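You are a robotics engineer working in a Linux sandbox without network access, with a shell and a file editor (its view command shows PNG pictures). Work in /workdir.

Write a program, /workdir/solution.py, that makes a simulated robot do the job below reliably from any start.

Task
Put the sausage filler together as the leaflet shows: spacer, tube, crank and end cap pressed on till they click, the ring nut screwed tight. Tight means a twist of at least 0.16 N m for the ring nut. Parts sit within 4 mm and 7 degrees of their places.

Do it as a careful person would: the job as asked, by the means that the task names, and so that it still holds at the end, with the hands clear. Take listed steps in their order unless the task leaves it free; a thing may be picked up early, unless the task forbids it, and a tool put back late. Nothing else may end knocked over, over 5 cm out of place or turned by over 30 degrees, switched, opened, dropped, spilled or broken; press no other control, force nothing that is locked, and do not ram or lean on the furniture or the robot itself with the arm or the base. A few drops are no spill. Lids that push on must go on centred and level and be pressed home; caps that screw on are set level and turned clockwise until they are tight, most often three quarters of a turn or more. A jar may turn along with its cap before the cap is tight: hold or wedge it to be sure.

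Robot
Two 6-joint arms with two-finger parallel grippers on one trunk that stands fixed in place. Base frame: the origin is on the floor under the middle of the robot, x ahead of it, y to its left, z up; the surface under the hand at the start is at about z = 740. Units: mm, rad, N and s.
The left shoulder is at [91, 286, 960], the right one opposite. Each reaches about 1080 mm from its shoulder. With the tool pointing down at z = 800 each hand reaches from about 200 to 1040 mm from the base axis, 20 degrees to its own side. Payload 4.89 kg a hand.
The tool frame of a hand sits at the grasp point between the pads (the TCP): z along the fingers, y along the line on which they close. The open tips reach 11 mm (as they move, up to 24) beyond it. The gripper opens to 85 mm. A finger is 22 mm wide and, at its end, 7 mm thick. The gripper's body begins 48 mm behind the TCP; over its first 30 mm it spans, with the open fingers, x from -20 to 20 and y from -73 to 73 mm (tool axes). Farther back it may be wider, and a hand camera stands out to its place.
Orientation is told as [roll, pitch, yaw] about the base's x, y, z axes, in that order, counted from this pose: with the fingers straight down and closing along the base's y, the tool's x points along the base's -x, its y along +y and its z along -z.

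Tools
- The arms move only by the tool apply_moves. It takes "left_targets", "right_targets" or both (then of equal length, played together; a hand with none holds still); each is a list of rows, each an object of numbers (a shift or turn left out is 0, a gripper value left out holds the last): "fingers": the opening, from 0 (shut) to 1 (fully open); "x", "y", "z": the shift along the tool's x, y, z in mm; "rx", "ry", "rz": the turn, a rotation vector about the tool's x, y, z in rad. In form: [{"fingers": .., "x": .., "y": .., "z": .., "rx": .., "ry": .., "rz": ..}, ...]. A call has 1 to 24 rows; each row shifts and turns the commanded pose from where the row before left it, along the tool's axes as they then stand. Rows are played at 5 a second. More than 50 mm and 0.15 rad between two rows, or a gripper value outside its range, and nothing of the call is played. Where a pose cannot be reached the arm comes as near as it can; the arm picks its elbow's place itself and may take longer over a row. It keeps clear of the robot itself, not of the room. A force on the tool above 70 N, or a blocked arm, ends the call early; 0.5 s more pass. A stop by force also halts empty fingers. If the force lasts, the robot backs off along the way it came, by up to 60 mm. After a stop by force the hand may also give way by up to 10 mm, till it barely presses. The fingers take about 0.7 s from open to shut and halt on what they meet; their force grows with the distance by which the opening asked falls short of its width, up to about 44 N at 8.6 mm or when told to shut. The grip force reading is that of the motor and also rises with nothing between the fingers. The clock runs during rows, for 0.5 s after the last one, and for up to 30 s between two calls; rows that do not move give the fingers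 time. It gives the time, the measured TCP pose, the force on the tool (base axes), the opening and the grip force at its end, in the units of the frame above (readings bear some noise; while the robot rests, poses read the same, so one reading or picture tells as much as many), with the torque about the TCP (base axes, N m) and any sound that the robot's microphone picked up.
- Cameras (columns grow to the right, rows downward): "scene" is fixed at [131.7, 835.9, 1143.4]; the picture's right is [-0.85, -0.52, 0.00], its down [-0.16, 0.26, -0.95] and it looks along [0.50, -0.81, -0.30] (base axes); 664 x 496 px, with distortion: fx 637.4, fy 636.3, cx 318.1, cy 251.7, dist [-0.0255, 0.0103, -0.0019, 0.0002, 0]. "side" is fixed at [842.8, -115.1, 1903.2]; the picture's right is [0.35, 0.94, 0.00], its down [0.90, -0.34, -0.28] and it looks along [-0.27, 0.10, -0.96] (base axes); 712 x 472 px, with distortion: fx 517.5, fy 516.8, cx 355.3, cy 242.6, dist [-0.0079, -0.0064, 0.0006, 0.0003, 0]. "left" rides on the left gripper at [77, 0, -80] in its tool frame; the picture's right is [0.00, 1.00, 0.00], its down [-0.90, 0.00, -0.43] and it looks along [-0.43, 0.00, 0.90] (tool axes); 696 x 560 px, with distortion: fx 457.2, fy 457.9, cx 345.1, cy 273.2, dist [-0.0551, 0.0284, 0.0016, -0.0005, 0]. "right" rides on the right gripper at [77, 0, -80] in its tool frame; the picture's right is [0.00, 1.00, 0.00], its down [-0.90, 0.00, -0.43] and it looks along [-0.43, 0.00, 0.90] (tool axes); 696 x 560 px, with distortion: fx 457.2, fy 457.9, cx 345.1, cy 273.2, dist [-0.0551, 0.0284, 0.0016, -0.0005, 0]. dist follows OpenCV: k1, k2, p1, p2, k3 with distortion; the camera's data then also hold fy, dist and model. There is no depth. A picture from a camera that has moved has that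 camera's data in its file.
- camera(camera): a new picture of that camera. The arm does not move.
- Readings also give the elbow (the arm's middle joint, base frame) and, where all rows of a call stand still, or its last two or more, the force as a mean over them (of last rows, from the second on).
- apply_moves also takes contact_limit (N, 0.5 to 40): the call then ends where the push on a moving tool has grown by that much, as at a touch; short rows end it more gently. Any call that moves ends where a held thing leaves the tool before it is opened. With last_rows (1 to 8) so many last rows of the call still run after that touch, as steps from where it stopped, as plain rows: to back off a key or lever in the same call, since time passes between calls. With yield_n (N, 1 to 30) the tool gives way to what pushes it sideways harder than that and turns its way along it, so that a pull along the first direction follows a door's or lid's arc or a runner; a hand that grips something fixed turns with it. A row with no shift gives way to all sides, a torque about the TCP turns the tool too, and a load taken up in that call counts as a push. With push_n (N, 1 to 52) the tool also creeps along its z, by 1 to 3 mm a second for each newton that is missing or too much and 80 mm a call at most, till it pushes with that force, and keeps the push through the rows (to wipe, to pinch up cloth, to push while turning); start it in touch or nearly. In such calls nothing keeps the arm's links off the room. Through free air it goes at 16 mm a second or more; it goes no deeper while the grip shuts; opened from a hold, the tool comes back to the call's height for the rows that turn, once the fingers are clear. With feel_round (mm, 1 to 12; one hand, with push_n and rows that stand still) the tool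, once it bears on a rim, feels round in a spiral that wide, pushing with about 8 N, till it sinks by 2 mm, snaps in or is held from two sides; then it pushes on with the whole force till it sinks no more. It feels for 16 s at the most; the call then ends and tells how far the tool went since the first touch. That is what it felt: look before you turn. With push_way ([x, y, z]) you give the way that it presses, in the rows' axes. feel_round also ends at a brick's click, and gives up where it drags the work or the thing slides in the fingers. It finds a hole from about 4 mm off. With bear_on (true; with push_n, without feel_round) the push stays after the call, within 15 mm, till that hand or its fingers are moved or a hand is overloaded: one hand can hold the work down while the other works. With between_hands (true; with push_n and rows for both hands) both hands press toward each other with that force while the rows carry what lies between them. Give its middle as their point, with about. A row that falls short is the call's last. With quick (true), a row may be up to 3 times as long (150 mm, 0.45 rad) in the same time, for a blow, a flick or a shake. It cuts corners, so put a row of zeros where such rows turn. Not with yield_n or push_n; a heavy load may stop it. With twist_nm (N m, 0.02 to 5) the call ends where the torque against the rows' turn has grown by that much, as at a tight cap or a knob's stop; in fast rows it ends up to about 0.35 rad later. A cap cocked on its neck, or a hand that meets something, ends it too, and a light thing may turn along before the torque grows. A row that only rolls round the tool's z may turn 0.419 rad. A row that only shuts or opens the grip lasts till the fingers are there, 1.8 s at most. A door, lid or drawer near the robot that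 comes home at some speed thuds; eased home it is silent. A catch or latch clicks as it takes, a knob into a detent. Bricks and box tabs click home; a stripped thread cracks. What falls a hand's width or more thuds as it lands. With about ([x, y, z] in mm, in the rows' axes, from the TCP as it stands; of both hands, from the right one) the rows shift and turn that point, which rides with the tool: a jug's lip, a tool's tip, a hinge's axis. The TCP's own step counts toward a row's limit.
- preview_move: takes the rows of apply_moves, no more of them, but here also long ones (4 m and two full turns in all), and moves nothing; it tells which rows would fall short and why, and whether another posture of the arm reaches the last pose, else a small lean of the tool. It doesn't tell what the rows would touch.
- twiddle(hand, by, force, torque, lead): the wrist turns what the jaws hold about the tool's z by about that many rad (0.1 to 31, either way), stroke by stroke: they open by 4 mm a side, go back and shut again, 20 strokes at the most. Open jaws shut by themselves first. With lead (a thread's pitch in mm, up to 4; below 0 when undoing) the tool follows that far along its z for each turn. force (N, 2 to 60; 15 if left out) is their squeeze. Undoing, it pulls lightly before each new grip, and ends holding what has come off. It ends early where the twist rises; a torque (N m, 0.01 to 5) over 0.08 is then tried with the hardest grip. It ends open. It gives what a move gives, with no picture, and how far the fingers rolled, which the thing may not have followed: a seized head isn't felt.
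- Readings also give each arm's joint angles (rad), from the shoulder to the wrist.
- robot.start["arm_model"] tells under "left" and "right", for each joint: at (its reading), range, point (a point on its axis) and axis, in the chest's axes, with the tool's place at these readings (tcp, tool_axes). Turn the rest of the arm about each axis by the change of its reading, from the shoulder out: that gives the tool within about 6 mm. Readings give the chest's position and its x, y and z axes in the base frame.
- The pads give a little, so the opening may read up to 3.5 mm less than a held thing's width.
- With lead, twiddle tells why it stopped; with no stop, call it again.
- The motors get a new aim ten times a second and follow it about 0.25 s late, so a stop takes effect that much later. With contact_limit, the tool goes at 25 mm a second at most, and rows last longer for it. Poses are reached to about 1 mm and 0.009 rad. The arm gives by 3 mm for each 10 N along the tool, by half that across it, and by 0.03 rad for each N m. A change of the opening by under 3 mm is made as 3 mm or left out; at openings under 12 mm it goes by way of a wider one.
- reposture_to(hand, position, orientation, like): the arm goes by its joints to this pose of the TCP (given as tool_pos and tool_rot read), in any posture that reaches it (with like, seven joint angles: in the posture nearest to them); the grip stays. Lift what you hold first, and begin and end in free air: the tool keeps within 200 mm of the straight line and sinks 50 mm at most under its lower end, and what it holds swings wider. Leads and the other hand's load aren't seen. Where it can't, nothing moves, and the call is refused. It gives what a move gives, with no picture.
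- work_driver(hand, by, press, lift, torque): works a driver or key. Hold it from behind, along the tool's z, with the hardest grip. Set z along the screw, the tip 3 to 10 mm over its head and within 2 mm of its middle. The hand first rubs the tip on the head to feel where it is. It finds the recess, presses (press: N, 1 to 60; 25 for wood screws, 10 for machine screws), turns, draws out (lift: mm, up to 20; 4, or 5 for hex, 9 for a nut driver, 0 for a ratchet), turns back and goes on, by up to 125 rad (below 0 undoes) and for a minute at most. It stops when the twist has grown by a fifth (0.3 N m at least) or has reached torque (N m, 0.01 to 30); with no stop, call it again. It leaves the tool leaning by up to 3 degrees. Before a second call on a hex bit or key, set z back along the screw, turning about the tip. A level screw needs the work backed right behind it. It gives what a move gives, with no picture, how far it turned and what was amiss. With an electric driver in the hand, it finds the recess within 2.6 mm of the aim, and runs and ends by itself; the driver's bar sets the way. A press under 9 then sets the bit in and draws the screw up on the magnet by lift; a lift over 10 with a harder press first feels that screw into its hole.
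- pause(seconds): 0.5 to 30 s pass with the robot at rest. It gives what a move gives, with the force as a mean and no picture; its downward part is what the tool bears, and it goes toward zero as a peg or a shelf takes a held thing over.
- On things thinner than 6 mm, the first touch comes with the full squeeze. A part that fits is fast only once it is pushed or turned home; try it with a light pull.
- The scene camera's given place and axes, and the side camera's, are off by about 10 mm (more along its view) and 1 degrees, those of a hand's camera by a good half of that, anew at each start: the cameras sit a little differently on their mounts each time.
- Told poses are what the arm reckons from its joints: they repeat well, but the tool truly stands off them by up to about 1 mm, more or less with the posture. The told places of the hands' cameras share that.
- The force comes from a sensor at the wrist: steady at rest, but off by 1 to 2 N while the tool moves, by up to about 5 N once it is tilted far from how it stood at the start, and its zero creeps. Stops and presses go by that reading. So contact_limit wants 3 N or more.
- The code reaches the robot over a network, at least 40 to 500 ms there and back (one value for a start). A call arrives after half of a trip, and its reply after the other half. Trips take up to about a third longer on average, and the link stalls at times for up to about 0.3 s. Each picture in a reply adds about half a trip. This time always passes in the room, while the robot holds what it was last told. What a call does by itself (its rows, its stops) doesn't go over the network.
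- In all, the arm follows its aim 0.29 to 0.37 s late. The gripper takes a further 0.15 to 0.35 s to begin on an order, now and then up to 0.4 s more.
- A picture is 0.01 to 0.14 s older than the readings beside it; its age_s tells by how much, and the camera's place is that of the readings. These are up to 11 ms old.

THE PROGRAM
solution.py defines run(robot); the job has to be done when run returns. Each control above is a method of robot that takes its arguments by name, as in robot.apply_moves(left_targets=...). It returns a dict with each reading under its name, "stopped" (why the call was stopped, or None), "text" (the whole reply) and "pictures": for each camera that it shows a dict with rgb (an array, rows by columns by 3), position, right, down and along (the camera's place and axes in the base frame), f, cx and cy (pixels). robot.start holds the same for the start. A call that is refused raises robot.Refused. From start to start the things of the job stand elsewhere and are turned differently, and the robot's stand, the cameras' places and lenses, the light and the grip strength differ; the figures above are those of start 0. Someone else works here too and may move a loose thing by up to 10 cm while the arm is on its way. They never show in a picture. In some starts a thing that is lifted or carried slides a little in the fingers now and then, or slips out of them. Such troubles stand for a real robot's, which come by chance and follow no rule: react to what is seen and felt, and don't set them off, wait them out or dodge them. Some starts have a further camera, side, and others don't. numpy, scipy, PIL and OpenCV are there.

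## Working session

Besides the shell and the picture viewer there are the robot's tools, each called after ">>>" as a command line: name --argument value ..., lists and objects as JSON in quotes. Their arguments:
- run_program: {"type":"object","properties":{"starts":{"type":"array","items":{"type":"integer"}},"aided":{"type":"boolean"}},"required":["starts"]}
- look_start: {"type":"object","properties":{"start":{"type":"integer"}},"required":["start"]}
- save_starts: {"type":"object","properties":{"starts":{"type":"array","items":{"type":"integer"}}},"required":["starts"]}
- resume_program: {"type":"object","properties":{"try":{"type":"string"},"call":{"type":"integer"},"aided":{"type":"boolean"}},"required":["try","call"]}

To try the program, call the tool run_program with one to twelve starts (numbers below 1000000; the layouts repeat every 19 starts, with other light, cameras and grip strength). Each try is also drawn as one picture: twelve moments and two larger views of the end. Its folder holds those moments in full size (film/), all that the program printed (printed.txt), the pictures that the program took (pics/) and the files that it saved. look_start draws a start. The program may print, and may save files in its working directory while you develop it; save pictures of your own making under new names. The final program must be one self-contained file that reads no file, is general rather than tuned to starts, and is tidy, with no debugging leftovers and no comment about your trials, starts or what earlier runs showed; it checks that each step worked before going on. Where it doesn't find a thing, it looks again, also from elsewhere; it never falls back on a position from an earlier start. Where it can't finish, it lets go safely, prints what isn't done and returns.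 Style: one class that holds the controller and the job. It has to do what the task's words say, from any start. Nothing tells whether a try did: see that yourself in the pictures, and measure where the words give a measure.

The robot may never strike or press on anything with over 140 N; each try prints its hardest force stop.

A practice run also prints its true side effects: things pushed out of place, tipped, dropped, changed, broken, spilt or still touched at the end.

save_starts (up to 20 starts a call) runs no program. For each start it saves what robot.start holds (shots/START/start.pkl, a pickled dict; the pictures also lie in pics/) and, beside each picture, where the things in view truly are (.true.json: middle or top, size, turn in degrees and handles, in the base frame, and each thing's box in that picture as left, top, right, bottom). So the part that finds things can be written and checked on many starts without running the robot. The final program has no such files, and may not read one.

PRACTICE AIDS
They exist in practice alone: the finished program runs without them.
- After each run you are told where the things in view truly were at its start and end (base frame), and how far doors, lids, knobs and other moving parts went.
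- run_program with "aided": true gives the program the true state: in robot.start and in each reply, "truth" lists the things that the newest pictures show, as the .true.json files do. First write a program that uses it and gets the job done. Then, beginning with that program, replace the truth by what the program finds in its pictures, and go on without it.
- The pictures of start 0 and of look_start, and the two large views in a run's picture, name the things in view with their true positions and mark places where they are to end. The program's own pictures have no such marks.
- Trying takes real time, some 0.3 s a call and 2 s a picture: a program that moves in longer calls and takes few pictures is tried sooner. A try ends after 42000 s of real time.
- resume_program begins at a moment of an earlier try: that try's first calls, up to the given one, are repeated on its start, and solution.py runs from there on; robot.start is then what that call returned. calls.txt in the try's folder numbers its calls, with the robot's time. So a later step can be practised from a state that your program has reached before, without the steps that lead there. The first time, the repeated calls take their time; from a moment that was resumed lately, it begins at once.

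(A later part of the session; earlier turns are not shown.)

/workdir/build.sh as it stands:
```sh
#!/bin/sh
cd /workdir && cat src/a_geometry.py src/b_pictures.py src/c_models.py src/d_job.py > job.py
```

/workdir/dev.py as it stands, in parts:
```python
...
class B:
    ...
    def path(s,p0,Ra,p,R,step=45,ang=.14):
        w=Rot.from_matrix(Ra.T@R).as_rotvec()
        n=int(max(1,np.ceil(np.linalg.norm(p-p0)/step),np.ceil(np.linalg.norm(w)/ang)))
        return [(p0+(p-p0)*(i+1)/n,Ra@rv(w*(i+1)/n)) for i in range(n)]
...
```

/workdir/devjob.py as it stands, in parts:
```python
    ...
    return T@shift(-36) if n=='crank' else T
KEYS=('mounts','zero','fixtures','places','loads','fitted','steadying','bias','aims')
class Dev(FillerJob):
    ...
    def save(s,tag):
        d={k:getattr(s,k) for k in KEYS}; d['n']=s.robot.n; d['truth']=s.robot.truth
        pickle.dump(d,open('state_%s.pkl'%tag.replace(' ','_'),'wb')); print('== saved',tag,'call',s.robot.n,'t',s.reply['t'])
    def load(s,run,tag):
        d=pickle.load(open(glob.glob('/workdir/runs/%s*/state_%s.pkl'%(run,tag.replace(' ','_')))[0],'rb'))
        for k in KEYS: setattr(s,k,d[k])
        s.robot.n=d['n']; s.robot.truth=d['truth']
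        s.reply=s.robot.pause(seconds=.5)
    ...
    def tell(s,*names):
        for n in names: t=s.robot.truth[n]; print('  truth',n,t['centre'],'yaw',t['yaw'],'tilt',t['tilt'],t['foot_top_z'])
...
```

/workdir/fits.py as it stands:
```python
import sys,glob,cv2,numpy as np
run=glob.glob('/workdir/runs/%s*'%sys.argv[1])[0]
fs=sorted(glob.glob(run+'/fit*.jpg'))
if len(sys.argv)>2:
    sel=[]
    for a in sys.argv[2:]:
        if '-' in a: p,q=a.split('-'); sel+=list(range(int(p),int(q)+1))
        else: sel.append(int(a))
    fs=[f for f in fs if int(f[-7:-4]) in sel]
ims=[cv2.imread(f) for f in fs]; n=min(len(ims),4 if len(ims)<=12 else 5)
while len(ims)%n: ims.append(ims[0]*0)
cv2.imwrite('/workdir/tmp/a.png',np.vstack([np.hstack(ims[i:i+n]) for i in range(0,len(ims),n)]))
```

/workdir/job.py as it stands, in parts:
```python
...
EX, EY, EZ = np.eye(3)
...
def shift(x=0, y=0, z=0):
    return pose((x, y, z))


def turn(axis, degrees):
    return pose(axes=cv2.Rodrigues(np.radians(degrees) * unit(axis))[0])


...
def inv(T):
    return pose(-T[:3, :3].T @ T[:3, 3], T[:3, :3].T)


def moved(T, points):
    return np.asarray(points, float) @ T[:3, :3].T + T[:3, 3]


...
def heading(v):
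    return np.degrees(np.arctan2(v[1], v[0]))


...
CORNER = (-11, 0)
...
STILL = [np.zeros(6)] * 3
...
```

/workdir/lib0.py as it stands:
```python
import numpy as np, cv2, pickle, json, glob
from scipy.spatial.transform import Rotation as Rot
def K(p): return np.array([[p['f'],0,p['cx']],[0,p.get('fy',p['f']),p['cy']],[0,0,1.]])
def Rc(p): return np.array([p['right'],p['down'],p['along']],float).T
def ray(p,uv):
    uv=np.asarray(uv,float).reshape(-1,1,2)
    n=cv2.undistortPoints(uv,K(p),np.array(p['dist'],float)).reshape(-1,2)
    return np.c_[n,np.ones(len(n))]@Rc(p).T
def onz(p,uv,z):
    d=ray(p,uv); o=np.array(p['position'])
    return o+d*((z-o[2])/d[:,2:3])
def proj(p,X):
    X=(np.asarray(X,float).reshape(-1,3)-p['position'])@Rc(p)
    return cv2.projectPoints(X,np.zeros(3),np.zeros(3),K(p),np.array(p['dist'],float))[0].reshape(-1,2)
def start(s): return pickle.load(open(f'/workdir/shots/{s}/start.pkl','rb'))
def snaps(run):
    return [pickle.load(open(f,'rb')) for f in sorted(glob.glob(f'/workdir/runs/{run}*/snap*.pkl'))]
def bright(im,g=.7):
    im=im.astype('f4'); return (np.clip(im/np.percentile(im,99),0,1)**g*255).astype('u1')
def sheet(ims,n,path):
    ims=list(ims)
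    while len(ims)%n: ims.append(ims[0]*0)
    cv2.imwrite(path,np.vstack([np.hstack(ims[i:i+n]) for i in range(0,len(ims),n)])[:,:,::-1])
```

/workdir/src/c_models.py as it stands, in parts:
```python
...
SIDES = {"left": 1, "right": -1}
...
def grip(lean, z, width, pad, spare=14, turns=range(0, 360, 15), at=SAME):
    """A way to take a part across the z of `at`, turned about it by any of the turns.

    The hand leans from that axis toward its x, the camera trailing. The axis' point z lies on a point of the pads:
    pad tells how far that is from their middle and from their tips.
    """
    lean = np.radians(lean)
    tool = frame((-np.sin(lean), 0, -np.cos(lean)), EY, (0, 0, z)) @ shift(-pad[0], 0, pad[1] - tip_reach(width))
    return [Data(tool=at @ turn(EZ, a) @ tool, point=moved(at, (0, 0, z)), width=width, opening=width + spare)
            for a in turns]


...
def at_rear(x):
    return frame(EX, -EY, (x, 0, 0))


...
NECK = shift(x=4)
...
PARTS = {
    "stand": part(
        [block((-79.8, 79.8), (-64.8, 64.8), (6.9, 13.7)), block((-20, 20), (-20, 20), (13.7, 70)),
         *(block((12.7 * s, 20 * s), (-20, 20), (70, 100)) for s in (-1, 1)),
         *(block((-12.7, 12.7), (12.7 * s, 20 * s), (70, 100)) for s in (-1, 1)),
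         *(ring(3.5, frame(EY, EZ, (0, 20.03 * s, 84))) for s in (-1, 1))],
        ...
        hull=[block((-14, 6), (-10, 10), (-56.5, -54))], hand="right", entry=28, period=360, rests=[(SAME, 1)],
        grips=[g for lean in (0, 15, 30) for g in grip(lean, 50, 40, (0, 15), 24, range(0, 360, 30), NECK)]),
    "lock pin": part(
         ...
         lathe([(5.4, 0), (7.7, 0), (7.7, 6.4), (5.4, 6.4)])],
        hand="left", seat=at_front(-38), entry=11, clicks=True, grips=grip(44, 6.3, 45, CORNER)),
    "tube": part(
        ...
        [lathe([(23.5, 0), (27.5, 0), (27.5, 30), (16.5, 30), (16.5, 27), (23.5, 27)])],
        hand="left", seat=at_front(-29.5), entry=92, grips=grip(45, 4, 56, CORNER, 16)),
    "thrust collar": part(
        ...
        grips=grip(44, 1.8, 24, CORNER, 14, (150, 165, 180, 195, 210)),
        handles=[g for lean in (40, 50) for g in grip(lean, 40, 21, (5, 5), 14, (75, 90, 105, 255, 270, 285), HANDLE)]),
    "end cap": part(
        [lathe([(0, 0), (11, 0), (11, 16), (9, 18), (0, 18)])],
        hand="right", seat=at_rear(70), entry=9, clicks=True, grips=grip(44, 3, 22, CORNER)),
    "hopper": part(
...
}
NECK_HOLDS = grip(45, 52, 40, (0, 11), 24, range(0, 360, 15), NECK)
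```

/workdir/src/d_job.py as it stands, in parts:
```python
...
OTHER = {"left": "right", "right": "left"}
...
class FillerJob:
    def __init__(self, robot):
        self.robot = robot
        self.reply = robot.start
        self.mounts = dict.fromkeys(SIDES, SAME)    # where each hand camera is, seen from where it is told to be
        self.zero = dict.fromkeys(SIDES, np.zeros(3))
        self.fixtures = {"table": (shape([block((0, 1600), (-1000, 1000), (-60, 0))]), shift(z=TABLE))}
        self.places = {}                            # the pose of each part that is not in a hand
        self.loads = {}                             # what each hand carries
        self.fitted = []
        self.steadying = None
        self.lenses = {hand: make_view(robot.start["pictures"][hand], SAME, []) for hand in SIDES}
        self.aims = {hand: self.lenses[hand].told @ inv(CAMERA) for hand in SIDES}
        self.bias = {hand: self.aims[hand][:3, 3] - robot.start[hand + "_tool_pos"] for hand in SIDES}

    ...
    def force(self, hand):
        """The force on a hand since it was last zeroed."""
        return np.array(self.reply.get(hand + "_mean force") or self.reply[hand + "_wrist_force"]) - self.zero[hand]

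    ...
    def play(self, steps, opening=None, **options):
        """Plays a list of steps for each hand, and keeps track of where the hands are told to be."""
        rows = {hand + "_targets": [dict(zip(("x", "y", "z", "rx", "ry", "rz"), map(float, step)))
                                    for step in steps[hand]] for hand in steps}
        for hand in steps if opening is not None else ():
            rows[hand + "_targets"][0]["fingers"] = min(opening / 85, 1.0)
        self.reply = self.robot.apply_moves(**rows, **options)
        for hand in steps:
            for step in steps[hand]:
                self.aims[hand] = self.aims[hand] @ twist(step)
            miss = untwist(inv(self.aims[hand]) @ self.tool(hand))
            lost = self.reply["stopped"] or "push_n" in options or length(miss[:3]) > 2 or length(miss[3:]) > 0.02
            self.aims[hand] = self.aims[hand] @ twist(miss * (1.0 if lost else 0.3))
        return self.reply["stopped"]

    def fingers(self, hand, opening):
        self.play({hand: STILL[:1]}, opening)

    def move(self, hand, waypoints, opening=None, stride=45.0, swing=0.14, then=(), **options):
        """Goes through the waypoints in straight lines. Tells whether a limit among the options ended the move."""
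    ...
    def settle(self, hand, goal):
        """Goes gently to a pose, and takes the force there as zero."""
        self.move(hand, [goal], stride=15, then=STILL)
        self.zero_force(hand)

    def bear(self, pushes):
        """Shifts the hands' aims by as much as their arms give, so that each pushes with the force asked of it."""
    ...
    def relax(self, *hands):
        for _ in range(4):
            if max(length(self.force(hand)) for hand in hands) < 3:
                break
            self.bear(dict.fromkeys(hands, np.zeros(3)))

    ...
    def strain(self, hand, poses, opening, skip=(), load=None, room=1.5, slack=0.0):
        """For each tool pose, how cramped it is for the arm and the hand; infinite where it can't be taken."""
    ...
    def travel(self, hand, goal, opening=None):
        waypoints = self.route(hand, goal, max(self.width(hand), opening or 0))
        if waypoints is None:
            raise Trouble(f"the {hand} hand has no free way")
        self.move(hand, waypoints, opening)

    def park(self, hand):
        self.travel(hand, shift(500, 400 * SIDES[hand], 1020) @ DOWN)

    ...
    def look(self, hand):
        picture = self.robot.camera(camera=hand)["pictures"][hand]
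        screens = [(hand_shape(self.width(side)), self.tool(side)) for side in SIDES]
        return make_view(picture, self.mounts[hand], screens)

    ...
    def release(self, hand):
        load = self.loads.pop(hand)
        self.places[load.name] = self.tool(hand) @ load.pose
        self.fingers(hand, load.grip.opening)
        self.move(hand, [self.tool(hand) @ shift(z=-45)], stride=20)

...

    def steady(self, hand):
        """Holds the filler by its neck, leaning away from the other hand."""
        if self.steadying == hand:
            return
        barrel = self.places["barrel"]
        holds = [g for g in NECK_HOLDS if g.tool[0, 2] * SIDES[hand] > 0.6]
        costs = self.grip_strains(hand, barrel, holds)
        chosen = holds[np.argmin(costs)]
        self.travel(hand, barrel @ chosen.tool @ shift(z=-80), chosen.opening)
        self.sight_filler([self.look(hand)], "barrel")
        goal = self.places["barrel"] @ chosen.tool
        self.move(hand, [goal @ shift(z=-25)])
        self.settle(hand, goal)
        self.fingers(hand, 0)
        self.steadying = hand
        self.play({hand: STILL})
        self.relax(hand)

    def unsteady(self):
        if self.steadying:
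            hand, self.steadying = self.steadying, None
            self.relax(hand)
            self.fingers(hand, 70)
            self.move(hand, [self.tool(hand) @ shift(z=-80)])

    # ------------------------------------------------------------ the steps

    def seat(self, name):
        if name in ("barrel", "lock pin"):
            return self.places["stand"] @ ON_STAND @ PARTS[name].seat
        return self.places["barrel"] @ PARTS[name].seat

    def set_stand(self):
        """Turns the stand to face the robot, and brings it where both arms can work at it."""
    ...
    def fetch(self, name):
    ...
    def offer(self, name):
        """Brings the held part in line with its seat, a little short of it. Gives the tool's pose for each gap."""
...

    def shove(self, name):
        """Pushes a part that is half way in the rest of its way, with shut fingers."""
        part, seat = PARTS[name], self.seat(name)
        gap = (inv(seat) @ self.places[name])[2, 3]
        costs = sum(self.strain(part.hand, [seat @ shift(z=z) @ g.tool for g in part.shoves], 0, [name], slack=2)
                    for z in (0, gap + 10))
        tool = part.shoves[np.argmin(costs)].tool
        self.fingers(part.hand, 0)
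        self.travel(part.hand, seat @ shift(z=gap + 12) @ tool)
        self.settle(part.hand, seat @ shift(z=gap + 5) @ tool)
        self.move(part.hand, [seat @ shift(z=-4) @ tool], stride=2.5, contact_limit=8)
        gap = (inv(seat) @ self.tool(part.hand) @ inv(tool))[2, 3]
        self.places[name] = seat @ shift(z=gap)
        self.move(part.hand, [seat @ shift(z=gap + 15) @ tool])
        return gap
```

>>> resume_program --try "009_start8" --call 89 --aided true

```text
start 8: the program ran to its end; ended at 247 s after 38 calls; force stops 0; side effects: sf barrel is still touched; sf spacer is still touched; picture: runs/016_start8/film.png
truly, at the start (base frame, mm): filler stand middle [673.0, -73.0, 790.0], turned -164.0 degrees; filler barrel middle [797.0, -324.0, 807.0], turned -87.0 degrees; lock pin middle [605.0, 164.0, 763.0], turned -93.0 degrees; feed auger middle [805.0, 206.0, 767.0], turned -3.0 degrees; thrust collar middle [572.0, -363.0, 749.0], turned -102.0 degrees; feed hopper middle [796.0, -463.0, 768.0], turned -162.0 degrees; meat pusher middle [686.0, -462.0, 789.0], turned 125.0 degrees; star spacer middle [687.0, 289.0, 752.0], turned -37.0 degrees; sausage tube middle [703.0, 155.0, 782.0], turned -93.0 degrees; ring nut middle [575.0, 291.0, 759.0], turned -175.0 degrees; hand crank middle [683.0, -359.0, 774.0], turned -89.0 degrees; end cap middle [647.0, -562.0, 749.0], turned 48.0 degrees; green tray middle [701.0, 220.0, 754.0], turned -93.0 degrees; orange tray middle [708.0, -382.0, 755.0], turned -89.0 degrees
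truly, at the end (base frame, mm): filler stand middle [618.0, -29.0, 790.0], turned -90.0 degrees; filler barrel middle [619.0, -34.0, 875.0], turned -63.0 degrees; lock pin middle [611.0, -29.0, 823.0], turned -90.0 degrees; feed auger middle [805.0, 206.0, 767.0], turned -3.0 degrees; thrust collar middle [572.0, -363.0, 749.0], turned -102.0 degrees; feed hopper middle [796.0, -463.0, 768.0], turned -162.0 degrees; meat pusher middle [686.0, -462.0, 789.0], turned 125.0 degrees; star spacer middle [618.0, 19.0, 868.0], turned -179.0 degrees; sausage tube middle [703.0, 155.0, 782.0], turned -93.0 degrees; ring nut middle [575.0, 291.0, 759.0], turned -175.0 degrees; hand crank middle [683.0, -359.0, 774.0], turned -89.0 degrees; end cap middle [647.0, -562.0, 749.0], turned 48.0 degrees; green tray middle [701.0, 220.0, 754.0], turned -93.0 degrees; orange tray middle [708.0, -382.0, 755.0], turned -89.0 degrees; sausage filler leaflet middle [1002.0, -181.0, 873.0], turned -90.0 degrees
  fit001 spacer share 0.80 d [ 0.65 -1.07  0.58] [-0.04 -0.35  0.  ] mid [687.65 287.93 752.58] swell 0.003 0.1s
  fit002 spacer share 0.85 d [ 0.02  0.91 -1.3 ] [-0.06  0.15 -0.  ] mid [687.67 288.84 751.28] swell 0.010 0.2s
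  fit003 filler share 0.88 d [-1.06  2.13 -0.26] [-0.08  0.05 -0.1 ] mid [619.98 -33.85 875.67] swell -0.001 0.2s
  fit004 spacer share 0.78 d [ 0.9  -0.19 -0.89] [-0.13  0.09 -0.13] mid [632.59 140.26 947.38] swell 0.011 0.1s
  fit005 filler share 0.42 d [ 0.18 -1.16 -0.92] [-0.14 -0.23  0.27] mid [618.83 -34.   874.75] swell 0.002 0.2s
== saved offered call 110 t 221.1
  #111 t224.5 l 13 {'contact_limit': 6} [620.0, 34.6, 876.1] F [0.1, 0.4, -2.7] T [-0.16, -0.08, -0.08] w 44.8 stopped in row 13 (left hand): CONTACT 
gap 2.3355206095561876
  truth spacer [619.0, 14.0, 868.0] yaw -179.0 tilt 90 [839.0, 897.0]
  truth barrel [619.0, -34.0, 875.0] yaw 0.0 tilt 90 [811.0, 938.0]
8 gap 2.4383333742629816 [0.76 3.16 1.39] [-0.62 -2.76 -0.63]
  truth spacer [619.0, 14.0, 868.0] yaw -179.0 tilt 90 [839.0, 896.0]
  truth barrel [619.0, -34.0, 875.0] yaw 23.0 tilt 90 [811.0, 938.0]
14 gap 2.2493843885574982 [-0.91 11.05  1.88] [-0.74 -4.17  1.12]
  truth spacer [619.0, 14.0, 868.0] yaw -180.0 tilt 90 [839.0, 896.0]
  truth barrel [619.0, -34.0, 875.0] yaw -2.0 tilt 90 [811.0, 938.0]
20 gap 2.1640922273173686 [-0.01 14.62  1.54] [-0.81 -9.07  0.97]
  truth spacer [619.0, 14.0, 868.0] yaw -180.0 tilt 90 [839.0, 896.0]
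  truth barrel [619.0, -34.0, 875.0] yaw 6.0 tilt 90 [811.0, 938.0]
26 gap 2.0681964890103295 [-2.4  22.85  3.92] [-0.58 -9.6   0.72]
  truth spacer [619.0, 14.0, 868.0] yaw -180.0 tilt 90 [839.0, 896.0]
  truth barrel [619.0, -34.0, 875.0] yaw 0.0 tilt 90 [811.0, 938.0]
30 gap 1.8948738359544564 [-1.11 25.69  2.04] [ -0.65 -12.45   0.72]
  truth spacer [619.0, 14.0, 868.0] yaw -180.0 tilt 90 [839.0, 896.0]
  truth barrel [619.0, -34.0, 875.0] yaw 0.0 tilt 90 [811.0, 938.0]
gap 7.50538892160214
  truth spacer [618.0, 19.0, 868.0] yaw -179.0 tilt 91 [839.0, 896.0]
  truth barrel [619.0, -34.0, 875.0] yaw -63.0 tilt 90 [811.0, 938.0]
```

```bash
cd /workdir && cat > solution.py <<'EOF'
import sys; sys.path.insert(0,'/workdir')
from devjob import *
def run(robot):
    j=Dev(robot); j.load('010','touch spacer')
    n='spacer'; g=j.loads['left'].grip
    roll=inv(j.seat(n))@j.tool('left')@inv(g.tool)
    j.release('left')
    a=heading((roll@g.tool)[:2,1])-90
    tool=grip(44,16,28,CORNER,0,(a,))[0].tool
    at=lambda z: j.seat(n)@shift(z=z)@tool
    j.fingers('left',28); j.move('left',[at(20)]); j.settle('left',at(8))
    j.move('left',[at(-3)],stride=1.5,contact_limit=5)
    gap=lambda: (inv(j.seat(n))@j.tool('left')@inv(tool))[2,3]
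    print('gap',gap()); j.look('right'); j.tell(n,'barrel'); j.save('fingers')
    way=-j.seat(n)[:3,2]
    for f in (15,25,35,42,48,54,60,63):
        j.bear({'left':f*way,'right':-0.55*f*way}); print(f,'gap',gap(),j.force('left'),j.force('right'))
        j.look('right'); j.tell(n,'barrel','stand')
    j.relax('left','right'); j.look('right'); j.tell(n,'barrel','stand')
EOF
```

```text
(no output)
```

>>> resume_program --try "010_start8" --call 138 --aided true

```text
start 8: the program ran to its end; ended at 322 s after 29 calls; force stops 0; side effects: sf barrel is still touched; sf spacer is still touched; picture: runs/017_start8/film.png
truly, at the start (base frame, mm): filler stand middle [673.0, -73.0, 790.0], turned -164.0 degrees; filler barrel middle [797.0, -324.0, 807.0], turned -87.0 degrees; lock pin middle [605.0, 164.0, 763.0], turned -93.0 degrees; feed auger middle [805.0, 206.0, 767.0], turned -3.0 degrees; thrust collar middle [572.0, -363.0, 749.0], turned -102.0 degrees; feed hopper middle [796.0, -463.0, 768.0], turned -162.0 degrees; meat pusher middle [686.0, -462.0, 789.0], turned 125.0 degrees; star spacer middle [687.0, 289.0, 752.0], turned -37.0 degrees; sausage tube middle [703.0, 155.0, 782.0], turned -93.0 degrees; ring nut middle [575.0, 291.0, 759.0], turned -175.0 degrees; hand crank middle [683.0, -359.0, 774.0], turned -89.0 degrees; end cap middle [647.0, -562.0, 749.0], turned 48.0 degrees; green tray middle [701.0, 220.0, 754.0], turned -93.0 degrees; orange tray middle [708.0, -382.0, 755.0], turned -89.0 degrees
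truly, at the end (base frame, mm): filler stand middle [619.0, -37.0, 790.0], turned -89.0 degrees; filler barrel middle [619.0, -40.0, 876.0], turned 106.0 degrees; lock pin middle [611.0, -37.0, 824.0], turned -90.0 degrees; feed auger middle [619.0, -55.0, 869.0], turned -10.0 degrees; thrust collar middle [572.0, -363.0, 749.0], turned -102.0 degrees; feed hopper middle [796.0, -463.0, 768.0], turned -162.0 degrees; meat pusher middle [686.0, -462.0, 789.0], turned 125.0 degrees; star spacer middle [618.0, 6.0, 869.0], turned -179.0 degrees; sausage tube middle [702.0, 155.0, 782.0], turned -93.0 degrees; ring nut middle [574.0, 291.0, 759.0], turned -175.0 degrees; hand crank middle [683.0, -359.0, 774.0], turned -89.0 degrees; end cap middle [647.0, -562.0, 749.0], turned 48.0 degrees; green tray middle [700.0, 220.0, 754.0], turned -93.0 degrees; orange tray middle [708.0, -382.0, 755.0], turned -89.0 degrees; sausage filler leaflet middle [1002.0, -181.0, 873.0], turned -90.0 degrees
811.0, 938.0]
  truth stand [618.0, -29.0, 790.0] yaw -90.0 tilt 0 [740.0, 840.0]
25 gap 1.4983437960473793 [-0.66 17.56  2.56] [ -0.74 -11.73   1.23]
  truth spacer [619.0, 14.0, 867.0] yaw -180.0 tilt 90 [838.0, 897.0]
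  truth barrel [619.0, -33.0, 875.0] yaw 90.0 tilt 90 [811.0, 938.0]
  truth stand [618.0, -29.0, 790.0] yaw -90.0 tilt 0 [740.0, 840.0]
35 gap 1.3340263550258058 [-2.32 28.53  4.69] [ -0.97 -15.85   3.14]
  truth spacer [619.0, 14.0, 867.0] yaw -180.0 tilt 90 [838.0, 897.0]
  truth barrel [619.0, -33.0, 875.0] yaw 89.0 tilt 90 [811.0, 938.0]
  truth stand [618.0, -29.0, 790.0] yaw -90.0 tilt 0 [740.0, 840.0]
  #153 t301.8 l 6  [619.9, 44.6, 877.1] F [-2.33, 31.26, 3.21] T [-0.01, -0.07, -0.21] w 28.5  {'heard': 'snap', 'TEXT': ['heard: snap']}
  #153 t301.8 r 6  [621.3, -45.1, 929.9] F [-0.36, -19.48, 1.86] T [0.02, -0.07, -0.03] w 38.4  {'heard': 'snap', 'TEXT': ['heard: snap']}
42 gap 0.3371103403022815 [-2.56 32.37  5.49] [ -0.3  -18.38   0.56]
  truth spacer [619.0, 13.0, 868.0] yaw -180.0 tilt 90 [839.0, 897.0]
  truth barrel [619.0, -33.0, 875.0] yaw 90.0 tilt 90 [811.0, 938.0]
  truth stand [618.0, -29.0, 790.0] yaw -90.0 tilt 0 [740.0, 840.0]
48 gap 0.38371010519642823 [-2.34 43.    6.15] [ -0.68 -24.26   2.68]
  truth spacer [619.0, 13.0, 868.0] yaw -180.0 tilt 90 [839.0, 897.0]
  truth barrel [619.0, -33.0, 875.0] yaw 90.0 tilt 90 [811.0, 938.0]
  truth stand [618.0, -29.0, 790.0] yaw -90.0 tilt 0 [740.0, 840.0]
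54 gap -0.08156538907943656 [-1.2  47.78  3.65] [ -0.89 -24.5    2.21]
  truth spacer [619.0, 13.0, 868.0] yaw -180.0 tilt 90 [839.0, 897.0]
  truth barrel [619.0, -34.0, 875.0] yaw -11.0 tilt 90 [811.0, 938.0]
  truth stand [618.0, -29.0, 790.0] yaw -90.0 tilt 0 [740.0, 840.0]
60 gap -5.785021835883057 [ 1.05 38.32  1.11] [ -2.36 -22.89   1.59]
  truth spacer [619.0, 7.0, 867.0] yaw -179.0 tilt 92 [838.0, 897.0]
  truth barrel [620.0, -39.0, 875.0] yaw 91.0 tilt 92 [811.0, 940.0]
  truth stand [619.0, -37.0, 790.0] yaw -89.0 tilt 0 [740.0, 840.0]
63 gap -5.754748235455715 [-1.37 52.07  3.2 ] [ -2.91 -29.55   3.49]
  truth spacer [619.0, 7.0, 867.0] yaw -179.0 tilt 92 [838.0, 896.0]
  truth barrel [620.0, -39.0, 876.0] yaw 91.0 tilt 92 [811.0, 940.0]
  truth stand [619.0, -37.0, 790.0] yaw -89.0 tilt 0 [740.0, 840.0]
  truth spacer [618.0, 6.0, 869.0] yaw -179.0 tilt 91 [839.0, 898.0]
  truth barrel [619.0, -40.0, 876.0] yaw 106.0 tilt 91 [812.0, 940.0]
  truth stand [619.0, -37.0, 790.0] yaw -89.0 tilt 0 [740.0, 840.0]
```

```bash
cd /workdir
python - <<'EOF'
s=open('src/c_models.py').read()
s=s.replace("""    return [Data(tool=at @ turn(EZ, a) @ tool, point=moved(at, (0, 0, z)), width=width, opening=width + spare)
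            for a in turns]""","""    return [Data(tool=at @ turn(EZ, a) @ tool, point=moved(at, (0, 0, z)), way=-at[:3, 2], width=width,
                 opening=width + spare) for a in turns]""")
s=s.replace("""grip(lean, 50, 40, (0, 15), 24, range(0, 360, 30), NECK)]),""","""grip(lean, 50, 40, (0, 15), 24, range(0, 360, 30), NECK)],
        shoves=grip(44, 0, 22, CORNER, at=at_rear(44))),""")
s=s.replace("""clicks=True, grips=grip(44, 6.3, 45, CORNER)),""","""clicks=True, grips=grip(44, 6.3, 45, CORNER),
        shoves=grip(44, 16, 30, CORNER)),""")
s=s.replace("""grips=grip(45, 4, 56, CORNER, 16)),""","""grips=grip(45, 4, 56, CORNER, 16),
        shoves=grip(44, 30, 37, CORNER)),""")
s=s.replace("""range(0, 360, 15), NECK)
""","""range(0, 360, 15), NECK)
""")
s=s.replace("""        handles=[g for lean in (40, 50)""","""        shoves=grip(44, 13.5, 13, CORNER),
        handles=[g for lean in (40, 50)""")
s=s.replace("""clicks=True, grips=grip(44, 3, 22, CORNER)),""","""clicks=True, grips=grip(44, 3, 22, CORNER),
        shoves=grip(44, 18, 0, CORNER)),""")
s=s.replace("NECK_HOLDS = grip(45, 52, 40, (0, 11), 24, range(0, 360, 15), NECK)\n","")
open('src/c_models.py','w').write(s)
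s=open('src/d_job.py').read()
a=s.index("    def steady(self, hand):"); b=s.index("    # ------------------------------------------------------------ the steps")
s=s[:a]+'''    def touch(self, hand, name, T, depth):
        """Pushes on the face of a part at pose T with the fingertips, till it stands firm. Tells how far it went."""
        pads = PARTS[name].shoves
        way = T[:3, :3] @ pads[0].way

        def tool_at(pad, far):
            return shift(*(far * way)) @ T @ pad.tool

        costs = sum(self.strain(hand, [tool_at(pad, far) for pad in pads], pads[0].width, [name], slack=2)
                    for far in (-12, depth))
        pad = pads[np.argmin(costs)]
        self.fingers(hand, pad.width)
        self.travel(hand, tool_at(pad, -15))
        self.settle(hand, tool_at(pad, -6))
        self.move(hand, [tool_at(pad, depth + 4)], stride=2, contact_limit=6)
        return (self.tool(hand) - tool_at(pad, 0))[:3, 3] @ way

    def back_off(self, hand, way, far=25):
        self.move(hand, [shift(*(-far * way)) @ self.tool(hand)], stride=15)

'''+s[b:]
a=s.index("    def shove(self, name):")
s=s[:a]+'''    def shove(self, name):
        """Pushes a part that is some way in as far as it goes easily. Tells the gap that is left."""
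        seat = self.seat(name)
        gap = (inv(seat) @ self.places[name])[2, 3]
        gap -= self.touch(PARTS[name].hand, name, seat @ shift(z=gap), gap)
        self.places[name] = seat @ shift(z=gap)
        return gap

    def squeeze(self, name):
        """Presses a part on harder and harder till it clicks, while the other hand backs the filler."""
        hand, way = PARTS[name].hand, -self.seat(name)[:3, 2]
        backing = "barrel" if hand == "left" else "ring nut"
        self.touch(OTHER[hand], backing, self.places[backing], 0)
        for push in (14, 22, 30, 37, 44, 50, 55, 58, 58):
            if self.clicked:
                break
            self.bear({hand: push * way, OTHER[hand]: -self.force(hand) @ way * way / 2 * 0 - 0.85 * push * way})
        self.relax(*SIDES)
        self.back_off(OTHER[hand], -way)
'''
s=s.replace("-self.force(hand) @ way * way / 2 * 0 - 0.85 * push * way","-0.85 * push * way")
s=s.replace("        self.steadying = None\n","        self.clicked = False\n")
s=s.replace("""        self.reply = self.robot.apply_moves(**rows, **options)
""","""        self.reply = self.robot.apply_moves(**rows, **options)
        self.clicked |= any(sound in str(self.reply.get("heard")) for sound in ("snap", "click"))
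""")
open('src/d_job.py','w').write(s)
s=open('devjob.py').read()
s=s.replace("'steadying',","")
open('devjob.py','w').write(s)
EOF
./build.sh; cat > solution.py <<'EOF'
import sys; sys.path.insert(0,'/workdir')
from devjob import *
def run(robot):
    j=Dev(robot); j.load('009','auger')
    n='spacer'; j.clicked=False
    j.fetch(n); at=j.offer(n)
    j.move('left',[at(-3)],stride=1.5,contact_limit=6); print('gap',j.gap(n))
    j.release('left'); print('gap',j.shove(n))
    j.robot.loud=True
    j.squeeze(n); j.robot.loud=False; j.back_off('left',-j.seat(n)[:3,2]); j.places[n]=j.seat(n); j.fitted.append(n)
    j.look('left'); j.tell(n,'barrel','stand'); j.save(n)
    n='tube'; j.clicked=False
    j.fetch(n); at=j.offer(n); j.save('offered tube')
    j.robot.loud=True
    j.move('left',[at(-3)],stride=1.5,contact_limit=6); print('gap',j.gap(n))
    j.squeeze(n); j.robot.loud=False;  print('gap',j.gap(n)); j.release('left'); j.places[n]=j.seat(n); j.fitted.append(n)
    j.look('left'); j.tell(n,'spacer','barrel','stand'); j.park('right'); j.save(n)
    n='ring nut'
    j.fetch(n); j.save('held nut'); at=j.offer(n); j.save('offered nut')
EOF
```

```text
(no output)
```

>>> resume_program --try "009_start8" --call 115 --aided true

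```text
start 8: the program ran to its end; ended at 406 s after 82 calls; force stops 0; side effects: sf nut is still touched; picture: runs/018_start8/film.png
truly, at the start (base frame, mm): filler stand middle [673.0, -73.0, 790.0], turned -164.0 degrees; filler barrel middle [797.0, -324.0, 807.0], turned -87.0 degrees; lock pin middle [605.0, 164.0, 763.0], turned -93.0 degrees; feed auger middle [805.0, 206.0, 767.0], turned -3.0 degrees; thrust collar middle [572.0, -363.0, 749.0], turned -102.0 degrees; feed hopper middle [796.0, -463.0, 768.0], turned -162.0 degrees; meat pusher middle [686.0, -462.0, 789.0], turned 125.0 degrees; star spacer middle [687.0, 289.0, 752.0], turned -37.0 degrees; sausage tube middle [703.0, 155.0, 782.0], turned -93.0 degrees; ring nut middle [575.0, 291.0, 759.0], turned -175.0 degrees; hand crank middle [683.0, -359.0, 774.0], turned -89.0 degrees; end cap middle [647.0, -562.0, 749.0], turned 48.0 degrees; green tray middle [701.0, 220.0, 754.0], turned -93.0 degrees; orange tray middle [708.0, -382.0, 755.0], turned -89.0 degrees
truly, at the end (base frame, mm): filler stand middle [618.0, -29.0, 790.0], turned -90.0 degrees; filler barrel middle [618.0, -33.0, 875.0], turned -91.0 degrees; lock pin middle [611.0, -29.0, 823.0], turned -90.0 degrees; feed auger middle [618.0, -48.0, 867.0], turned -1.0 degrees; thrust collar middle [572.0, -363.0, 749.0], turned -102.0 degrees; feed hopper middle [796.0, -463.0, 768.0], turned -162.0 degrees; meat pusher middle [686.0, -462.0, 789.0], turned 125.0 degrees; star spacer middle [618.0, 14.0, 868.0], turned 180.0 degrees; sausage tube middle [618.0, 52.0, 868.0], turned 180.0 degrees; ring nut middle [618.0, 109.0, 867.0], turned -3.0 degrees; hand crank middle [683.0,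 -359.0, 774.0], turned -89.0 degrees; end cap middle [647.0, -562.0, 749.0], turned 48.0 degrees; green tray middle [700.0, 220.0, 754.0], turned -93.0 degrees; orange tray middle [708.0, -382.0, 755.0], turned -89.0 degrees
878.1] F [-0.7, -1.2, 1.1] T [0.05, -0.08, -0.05] w 22.1  
  #171 t350.5 r 4  [618.3, -108.0, 878.3] F [-0.59, -1.12, 0.56] T [0.13, -0.05, -0.06] w 22.1  
  #172 t352.6 r 5 {'contact_limit': 6} [619.2, -101.4, 877.4] F [-1.4, -2.0, -0.4] T [0.19, -0.07, -0.07] w 22.1 stopped in row 5 (right hand): CONTACT 
  #173 t354.8 l 6  [620.6, 53.2, 876.8] F [0.46, 7.81, -1.68] T [-0.14, -0.02, -0.15] w 25.9  
  #173 t354.8 r 6  [618.9, -101.4, 877.4] F [-1.1, -8.59, 1.85] T [0.18, -0.07, -0.07] w 22.1  
  #174 t356.9 l 6  [621.0, 53.0, 876.8] F [1.08, 13.87, -1.15] T [-0.06, -0.03, -0.16] w 25.9  
  #174 t356.9 r 6  [618.9, -101.3, 877.4] F [-1.13, -15.02, 3.8] T [0.15, -0.03, -0.03] w 22.1  
  #175 t359.0 l 6  [621.1, 52.0, 877.1] F [0.67, 20.15, 0.72] T [-0.2, 0.01, -0.24] w 25.9  {'heard': 'snap', 'TEXT': ['heard: snap']}
  #175 t359.0 r 6  [618.8, -101.2, 877.4] F [-0.92, -20.75, 3.61] T [0.11, -0.02, -0.02] w 22.4  {'heard': 'snap', 'TEXT': ['heard: snap']}
  #176 t361.1 l 6  [621.0, 51.9, 877.2] F [0.42, 8.22, -3.37] T [-0.12, -0.03, -0.18] w 25.9  
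  #176 t361.1 r 6  [618.8, -101.4, 877.4] F [-0.63, -10.26, -0.84] T [0.07, -0.07, -0.05] w 22.1  
  #177 t363.2 l 6  [620.4, 52.0, 877.3] F [-0.25, -0.42, -6.14] T [-0.02, -0.03, -0.18] w 25.9  
  #177 t363.2 r 6  [617.9, -101.6, 878.1] F [-0.58, -3.77, -1.43] T [0.13, -0.07, -0.1] w 22.1  
  #178 t365.4 l 6  [620.4, 52.0, 877.1] F [0.23, -1.15, -3.99] T [-0.16, -0.02, -0.15] w 25.9  
  #178 t365.4 r 6  [617.9, -101.7, 878.1] F [-0.96, -1.52, -0.09] T [0.17, -0.05, -0.08] w 22.1  
  #179 t366.8 r 2  [618.2, -126.2, 877.9] F [-0.7, -0.6, 1.2] T [-0.02, -0.06, -0.03] w 22.1  
gap 3.655439881400703
  truth tube [618.0, 52.0, 868.0] yaw 180.0 tilt 90 [837.0, 899.0]
  truth spacer [618.0, 14.0, 868.0] yaw 180.0 tilt 90 [839.0, 897.0]
  truth barrel [618.0, -33.0, 875.0] yaw -91.0 tilt 90 [811.0, 938.0]
  truth stand [618.0, -29.0, 790.0] yaw -90.0 tilt 0 [740.0, 840.0]
== saved tube call 183 t 374.2
  fit009 ring nut share 0.70 d [-1.31 -1.52 -0.11] [0.57 0.18 0.  ] mid [573.69 289.48 758.89] swell 0.000 0.1s
  fit010 ring nut share 0.62 d [ 0.    0.48 -0.72] [-0.62  0.63 -0.03] mid [573.7  289.96 758.18] swell 0.009 0.2s
== saved held nut call 191 t 392.7
  fit011 ring nut share 0.72 d [ 0.51 -0.1  -1.09] [-0.02 -0.36 -0.02] mid [626.15  69.53 919.46] swell 0.006 0.1s
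  fit012 filler share 0.53 d [-1.84  0.21  0.34] [-0.3  -0.28 -0.16] mid [617.5    6.67 874.68] swell 0.002 0.3s
== saved offered nut call 197 t 405.5
```

```bash
cd /workdir && cut -c1-250 runs/018_start8/printed.txt | head -90; python fits.py 018
```

```text
  fit001 spacer share 0.80 d [-0.68 -1.11  0.53] [ 0.07 -0.38 -0.  ] mid [686.32 287.89 752.53] swell 0.003 0.1s
  fit002 spacer share 0.84 d [ 0.12  0.93 -1.37] [-0.05  0.24  0.  ] mid [686.44 288.83 751.15] swell 0.010 0.2s
  fit003 spacer share 0.77 d [ 0.52 -0.22 -1.24] [-0.06 -0.1  -0.06] mid [626.03  55.62 918.93] swell 0.010 0.1s
  fit004 filler share 0.61 d [ 0.13 -0.72 -0.42] [ 0.06  0.14 -0.54] mid [618.26 -33.88 875.13] swell 0.003 0.2s
  #131 t268.2 l 13 {'contact_limit': 6} [619.4, 34.4, 875.5] F [0.2, 0.6, -2.7] T [-0.17, -0.11, -0.05] w 44.8 stopped in row 13 (left hand): CONTACT 
gap 1.976792875734116
  #137 t279.0 l 7 {'contact_limit': 6} [618.0, 45.5, 878.1] F [0.3, 1.4, -1.8] T [-0.15, -0.14, -0.05] w 29.6 stopped in row 7 (left hand): CONTACT 
gap 0.9456833609490509
  #138 t280.8 r 1  [498.8, -398.8, 1021.6] F [0.7, 0.25, 0.4] T [-0.02, 0.11, 0.01] w 22.1  
  #139 t284.7 r 14  [620.2, -117.5, 878.0] F [-1.0, -1.1, 1.3] T [0.01, -0.11, -0.08] w 22.1  
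  #140 t286.4 r 4  [620.0, -108.3, 877.4] F [-0.58, -1.83, 0.55] T [0.17, -0.08, -0.09] w 22.1  
  #141 t288.7 r 6 {'contact_limit': 6} [620.5, -102.0, 878.1] F [-0.7, -1.3, 0.5] T [0.08, -0.07, -0.05] w 22.1 stopped in row 6 (right hand): CONTACT 
  #142 t290.9 l 6  [618.2, 45.8, 877.1] F [-0.21, 7.07, -1.06] T [-0.03, -0.16, -0.08] w 29.6  
  #142 t290.9 r 6  [620.5, -101.8, 878.0] F [-0.48, -9.3, 2.57] T [0.13, -0.01, 0.05] w 22.1  
  #143 t293.0 l 6  [618.6, 45.5, 876.9] F [-2.41, 15.51, 1.89] T [-0.02, -0.16, -0.17] w 30.1  
  #143 t293.0 r 6  [620.4, -101.9, 877.9] F [-0.15, -15.52, 1.7] T [0.03, -0.06, 0.01] w 22.1  
  #144 t295.1 l 6  [618.6, 45.2, 877.0] F [-2.24, 21.92, 2.16] T [0.01, -0.18, -0.14] w 30.4  
  #144 t295.1 r 6  [620.9, -101.9, 877.8] F [-1.86, -24.31, 4.45] T [0.02, -0.05, 0.11] w 22.4  
  #145 t297.2 l 6  [618.8, 44.9, 876.9] F [-1.93, 27.96, 2.13] T [0.05, -0.19, -0.1] w 30.4  
  #145 t297.2 r 6  [620.7, -101.8, 877.9] F [0.07, -28.87, 4.0] T [-0.09, -0.05, 0.08] w 22.4  
  #146 t299.4 l 6  [618.7, 44.1, 877.5] F [-3.46, 34.31, 4.29] T [0.1, -0.09, -0.29] w 30.7  {'heard': 'snap', 'TEXT': ['heard: snap']}
  #146 t299.4 r 6  [620.9, -101.8, 877.9] F [-1.79, -35.46, 3.79] T [-0.15, -0.05, 0.16] w 22.7  {'heard': 'snap', 'TEXT': ['heard: snap']}
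  #147 t301.5 l 6  [617.5, 44.3, 877.6] F [0.19, 11.86, -3.95] T [0.12, -0.11, -0.1] w 30.1  
  #147 t301.5 r 6  [620.3, -102.2, 877.9] F [-0.41, -13.46, -2.53] T [-0.06, -0.07, 0.05] w 22.1  
  #148 t303.6 l 6  [617.2, 44.4, 878.6] F [0.69, 5.09, -4.49] T [0.04, -0.11, -0.08] w 29.6  
  #148 t303.6 r 6  [619.9, -102.6, 877.7] F [-0.62, -7.95, -2.23] T [-0.02, -0.1, 0.05] w 22.1  
  #149 t305.9 l 6  [617.4, 44.6, 879.0] F [0.08, 2.29, -3.56] T [0.01, -0.15, -0.09] w 29.6  
  #149 t305.9 r 6  [619.7, -102.7, 878.1] F [-0.22, -4.47, -1.16] T [0.07, -0.06, 0.02] w 22.1  
  #150 t308.1 l 6  [617.5, 44.7, 878.5] F [-0.42, 2.35, -3.04] T [0.0, -0.16, -0.09] w 29.6  
  #150 t308.1 r 6  [619.8, -102.4, 878.2] F [-0.36, -3.99, -0.6] T [0.1, -0.07, -0.01] w 22.1  
  #151 t309.4 r 2  [620.0, -127.2, 879.0] F [-1.0, -0.9, 0.4] T [0.1, -0.06, -0.08] w 22.1  
  truth spacer [618.0, 13.0, 868.0] yaw -180.0 tilt 90 [839.0, 897.0]
  truth barrel [618.0, -34.0, 875.0] yaw -90.0 tilt 90 [811.0, 938.0]
  truth stand [618.0, -29.0, 790.0] yaw -90.0 tilt 0 [740.0, 840.0]
== saved spacer call 153 t 310.7
  fit005 tube share 0.87 d [-1.18 -2.32  1.02] [-0.31 -0.11  0.  ] mid [701.82 152.68 783.02] swell 0.002 0.1s
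  fit006 tube share 0.82 d [ 0.36  1.24 -1.44] [ 0.41 -0.04  0.01] mid [702.19 153.92 781.58] swell 0.011 0.2s
  fit007 tube share 0.83 d [ 1.11 -0.25 -1.66] [0.06 0.08 0.06] mid [629.29  81.86 915.3 ] swell 0.006 0.1s
  fit008 filler share 0.61 d [ 0.1  -1.1  -0.49] [-0.16  0.01 -0.34] mid [617.18 -28.99 874.61] swell 0.004 0.4s
== saved offered tube call 167 t 342.9
  #168 t345.9 l 12 {'contact_limit': 6} [619.9, 52.4, 877.0] F [0.5, 0.4, -3.0] T [-0.17, -0.03, -0.08] w 25.9 stopped in row 11 (left hand): CONTACT 
gap 4.048393920922557
  #169 t347.0 r 1  [619.9, -127.1, 878.9] F [-0.94, -0.68, 0.56] T [0.07, -0.09, -0.08] w 22.1  
  #170 t348.8 r 3  [618.9, -117.3, 878.1] F [-0.7, -1.2, 1.1] T [0.05, -0.08, -0.05] w 22.1  
  #171 t350.5 r 4  [618.3, -108.0, 878.3] F [-0.59, -1.12, 0.56] T [0.13, -0.05, -0.06] w 22.1  
  #172 t352.6 r 5 {'contact_limit': 6} [619.2, -101.4, 877.4] F [-1.4, -2.0, -0.4] T [0.19, -0.07, -0.07] w 22.1 stopped in row 5 (right hand): CONTACT 
  #173 t354.8 l 6  [620.6, 53.2, 876.8] F [0.46, 7.81, -1.68] T [-0.14, -0.02, -0.15] w 25.9  
  #173 t354.8 r 6  [618.9, -101.4, 877.4] F [-1.1, -8.59, 1.85] T [0.18, -0.07, -0.07] w 22.1  
  #174 t356.9 l 6  [621.0, 53.0, 876.8] F [1.08, 13.87, -1.15] T [-0.06, -0.03, -0.16] w 25.9  
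  #174 t356.9 r 6  [618.9, -101.3, 877.4] F [-1.13, -15.02, 3.8] T [0.15, -0.03, -0.03] w 22.1  
  #175 t359.0 l 6  [621.1, 52.0, 877.1] F [0.67, 20.15, 0.72] T [-0.2, 0.01, -0.24] w 25.9  {'heard': 'snap', 'TEXT': ['heard: snap']}
  #175 t359.0 r 6  [618.8, -101.2, 877.4] F [-0.92, -20.75, 3.61] T [0.11, -0.02, -0.02] w 22.4  {'heard': 'snap', 'TEXT': ['heard: snap']}
  #176 t361.1 l 6  [621.0, 51.9, 877.2] F [0.42, 8.22, -3.37] T [-0.12, -0.03, -0.18] w 25.9  
  #176 t361.1 r 6  [618.8, -101.4, 877.4] F [-0.63, -10.26, -0.84] T [0.07, -0.07, -0.05] w 22.1  
  #177 t363.2 l 6  [620.4, 52.0, 877.3] F [-0.25, -0.42, -6.14] T [-0.02, -0.03, -0.18] w 25.9  
  #177 t363.2 r 6  [617.9, -101.6, 878.1] F [-0.58, -3.77, -1.43] T [0.13, -0.07, -0.1] w 22.1  
  #178 t365.4 l 6  [620.4, 52.0, 877.1] F [0.23, -1.15, -3.99] T [-0.16, -0.02, -0.15] w 25.9  
  #178 t365.4 r 6  [617.9, -101.7, 878.1] F [-0.96, -1.52, -0.09] T [0.17, -0.05, -0.08] w 22.1  
  #179 t366.8 r 2  [618.2, -126.2, 877.9] F [-0.7, -0.6, 1.2] T [-0.02, -0.06, -0.03] w 22.1  
gap 3.655439881400703
  truth tube [618.0, 52.0, 868.0] yaw 180.0 tilt 90 [837.0, 899.0]
  truth spacer [618.0, 14.0, 868.0] yaw 180.0 tilt 90 [839.0, 897.0]
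  truth barrel [618.0, -33.0, 875.0] yaw -91.0 tilt 90 [811.0, 938.0]
  truth stand [618.0, -29.0, 790.0] yaw -90.0 tilt 0 [740.0, 840.0]
== saved tube call 183 t 374.2
  fit009 ring nut share 0.70 d [-1.31 -1.52 -0.11] [0.57 0.18 0.  ] mid [573.69 289.48 758.89] swell 0.000 0.1s
  fit010 ring nut share 0.62 d [ 0.    0.48 -0.72] [-0.62  0.63 -0.03] mid [573.7  289.96 758.18] swell 0.009 0.2s
== saved held nut call 191 t 392.7
  fit011 ring nut share 0.72 d [ 0.51 -0.1  -1.09] [-0.02 -0.36 -0.02] mid [626.15  69.53 919.46] swell 0.006 0.1s
  fit012 filler share 0.53 d [-1.84  0.21  0.34] [-0.3  -0.28 -0.16] mid [617.5    6.67 874.68] swell 0.002 0.3s
== saved offered nut call 197 t 405.5
```

```bash
cd /workdir && cat > solution.py <<'EOF'
import sys; sys.path.insert(0,'/workdir')
from devjob import *
def run(robot):
    j=Dev(robot); j.load('018','offered nut')
    n='ring nut'; h='left'; load=j.loads[h]
    seat=j.seat(n)
    now=inv(seat)@j.tool(h)@load.pose; roll0=heading(now[:,0]); print('roll0',roll0,now[:3,3],'tool',j.tool(h))
    def at(gap,roll): return seat@turn(EZ,roll)@shift(z=gap)@inv(load.pose)
    rolls=np.arange(roll0-180,roll0+180,10)
    for r,c in zip(rolls,j.strain(h,[at(5,r) for r in rolls],72,[n],slack=2)): print('%.0f:%.1f'%(r-roll0,c),end=' ')
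    j.robot.loud=True
    j.move(h,[at(30,roll0)],stride=5,contact_limit=6)
    j.settle(h,at(28,roll0))
    j.move(h,[at(-3,roll0)],stride=1.5,contact_limit=6); g=j.gap(n); print('gap',g)
    j.look(h); j.tell(n,'barrel'); j.save('nut on')
    way=-seat[:3,2]
    def twist_now():
        t=np.array(j.reply['left_torque']); f=np.array(j.reply['left_wrist_force'])
        arm=j.tool(h)[:3,3]-seat[:3,3]
        return (t+np.cross(arm,f)/1000)@way
    for a in range(0,-100,-12):
        j.move(h,[at(g-1.5,roll0+a)],then=STILL); g=j.gap(n); print(a,'gap %.2f'%g,'twist %.3f'%twist_now(),j.force(h))
    j.look(h); j.tell(n,'barrel'); j.save('nut turned')
EOF
```

```text
(no output)
```

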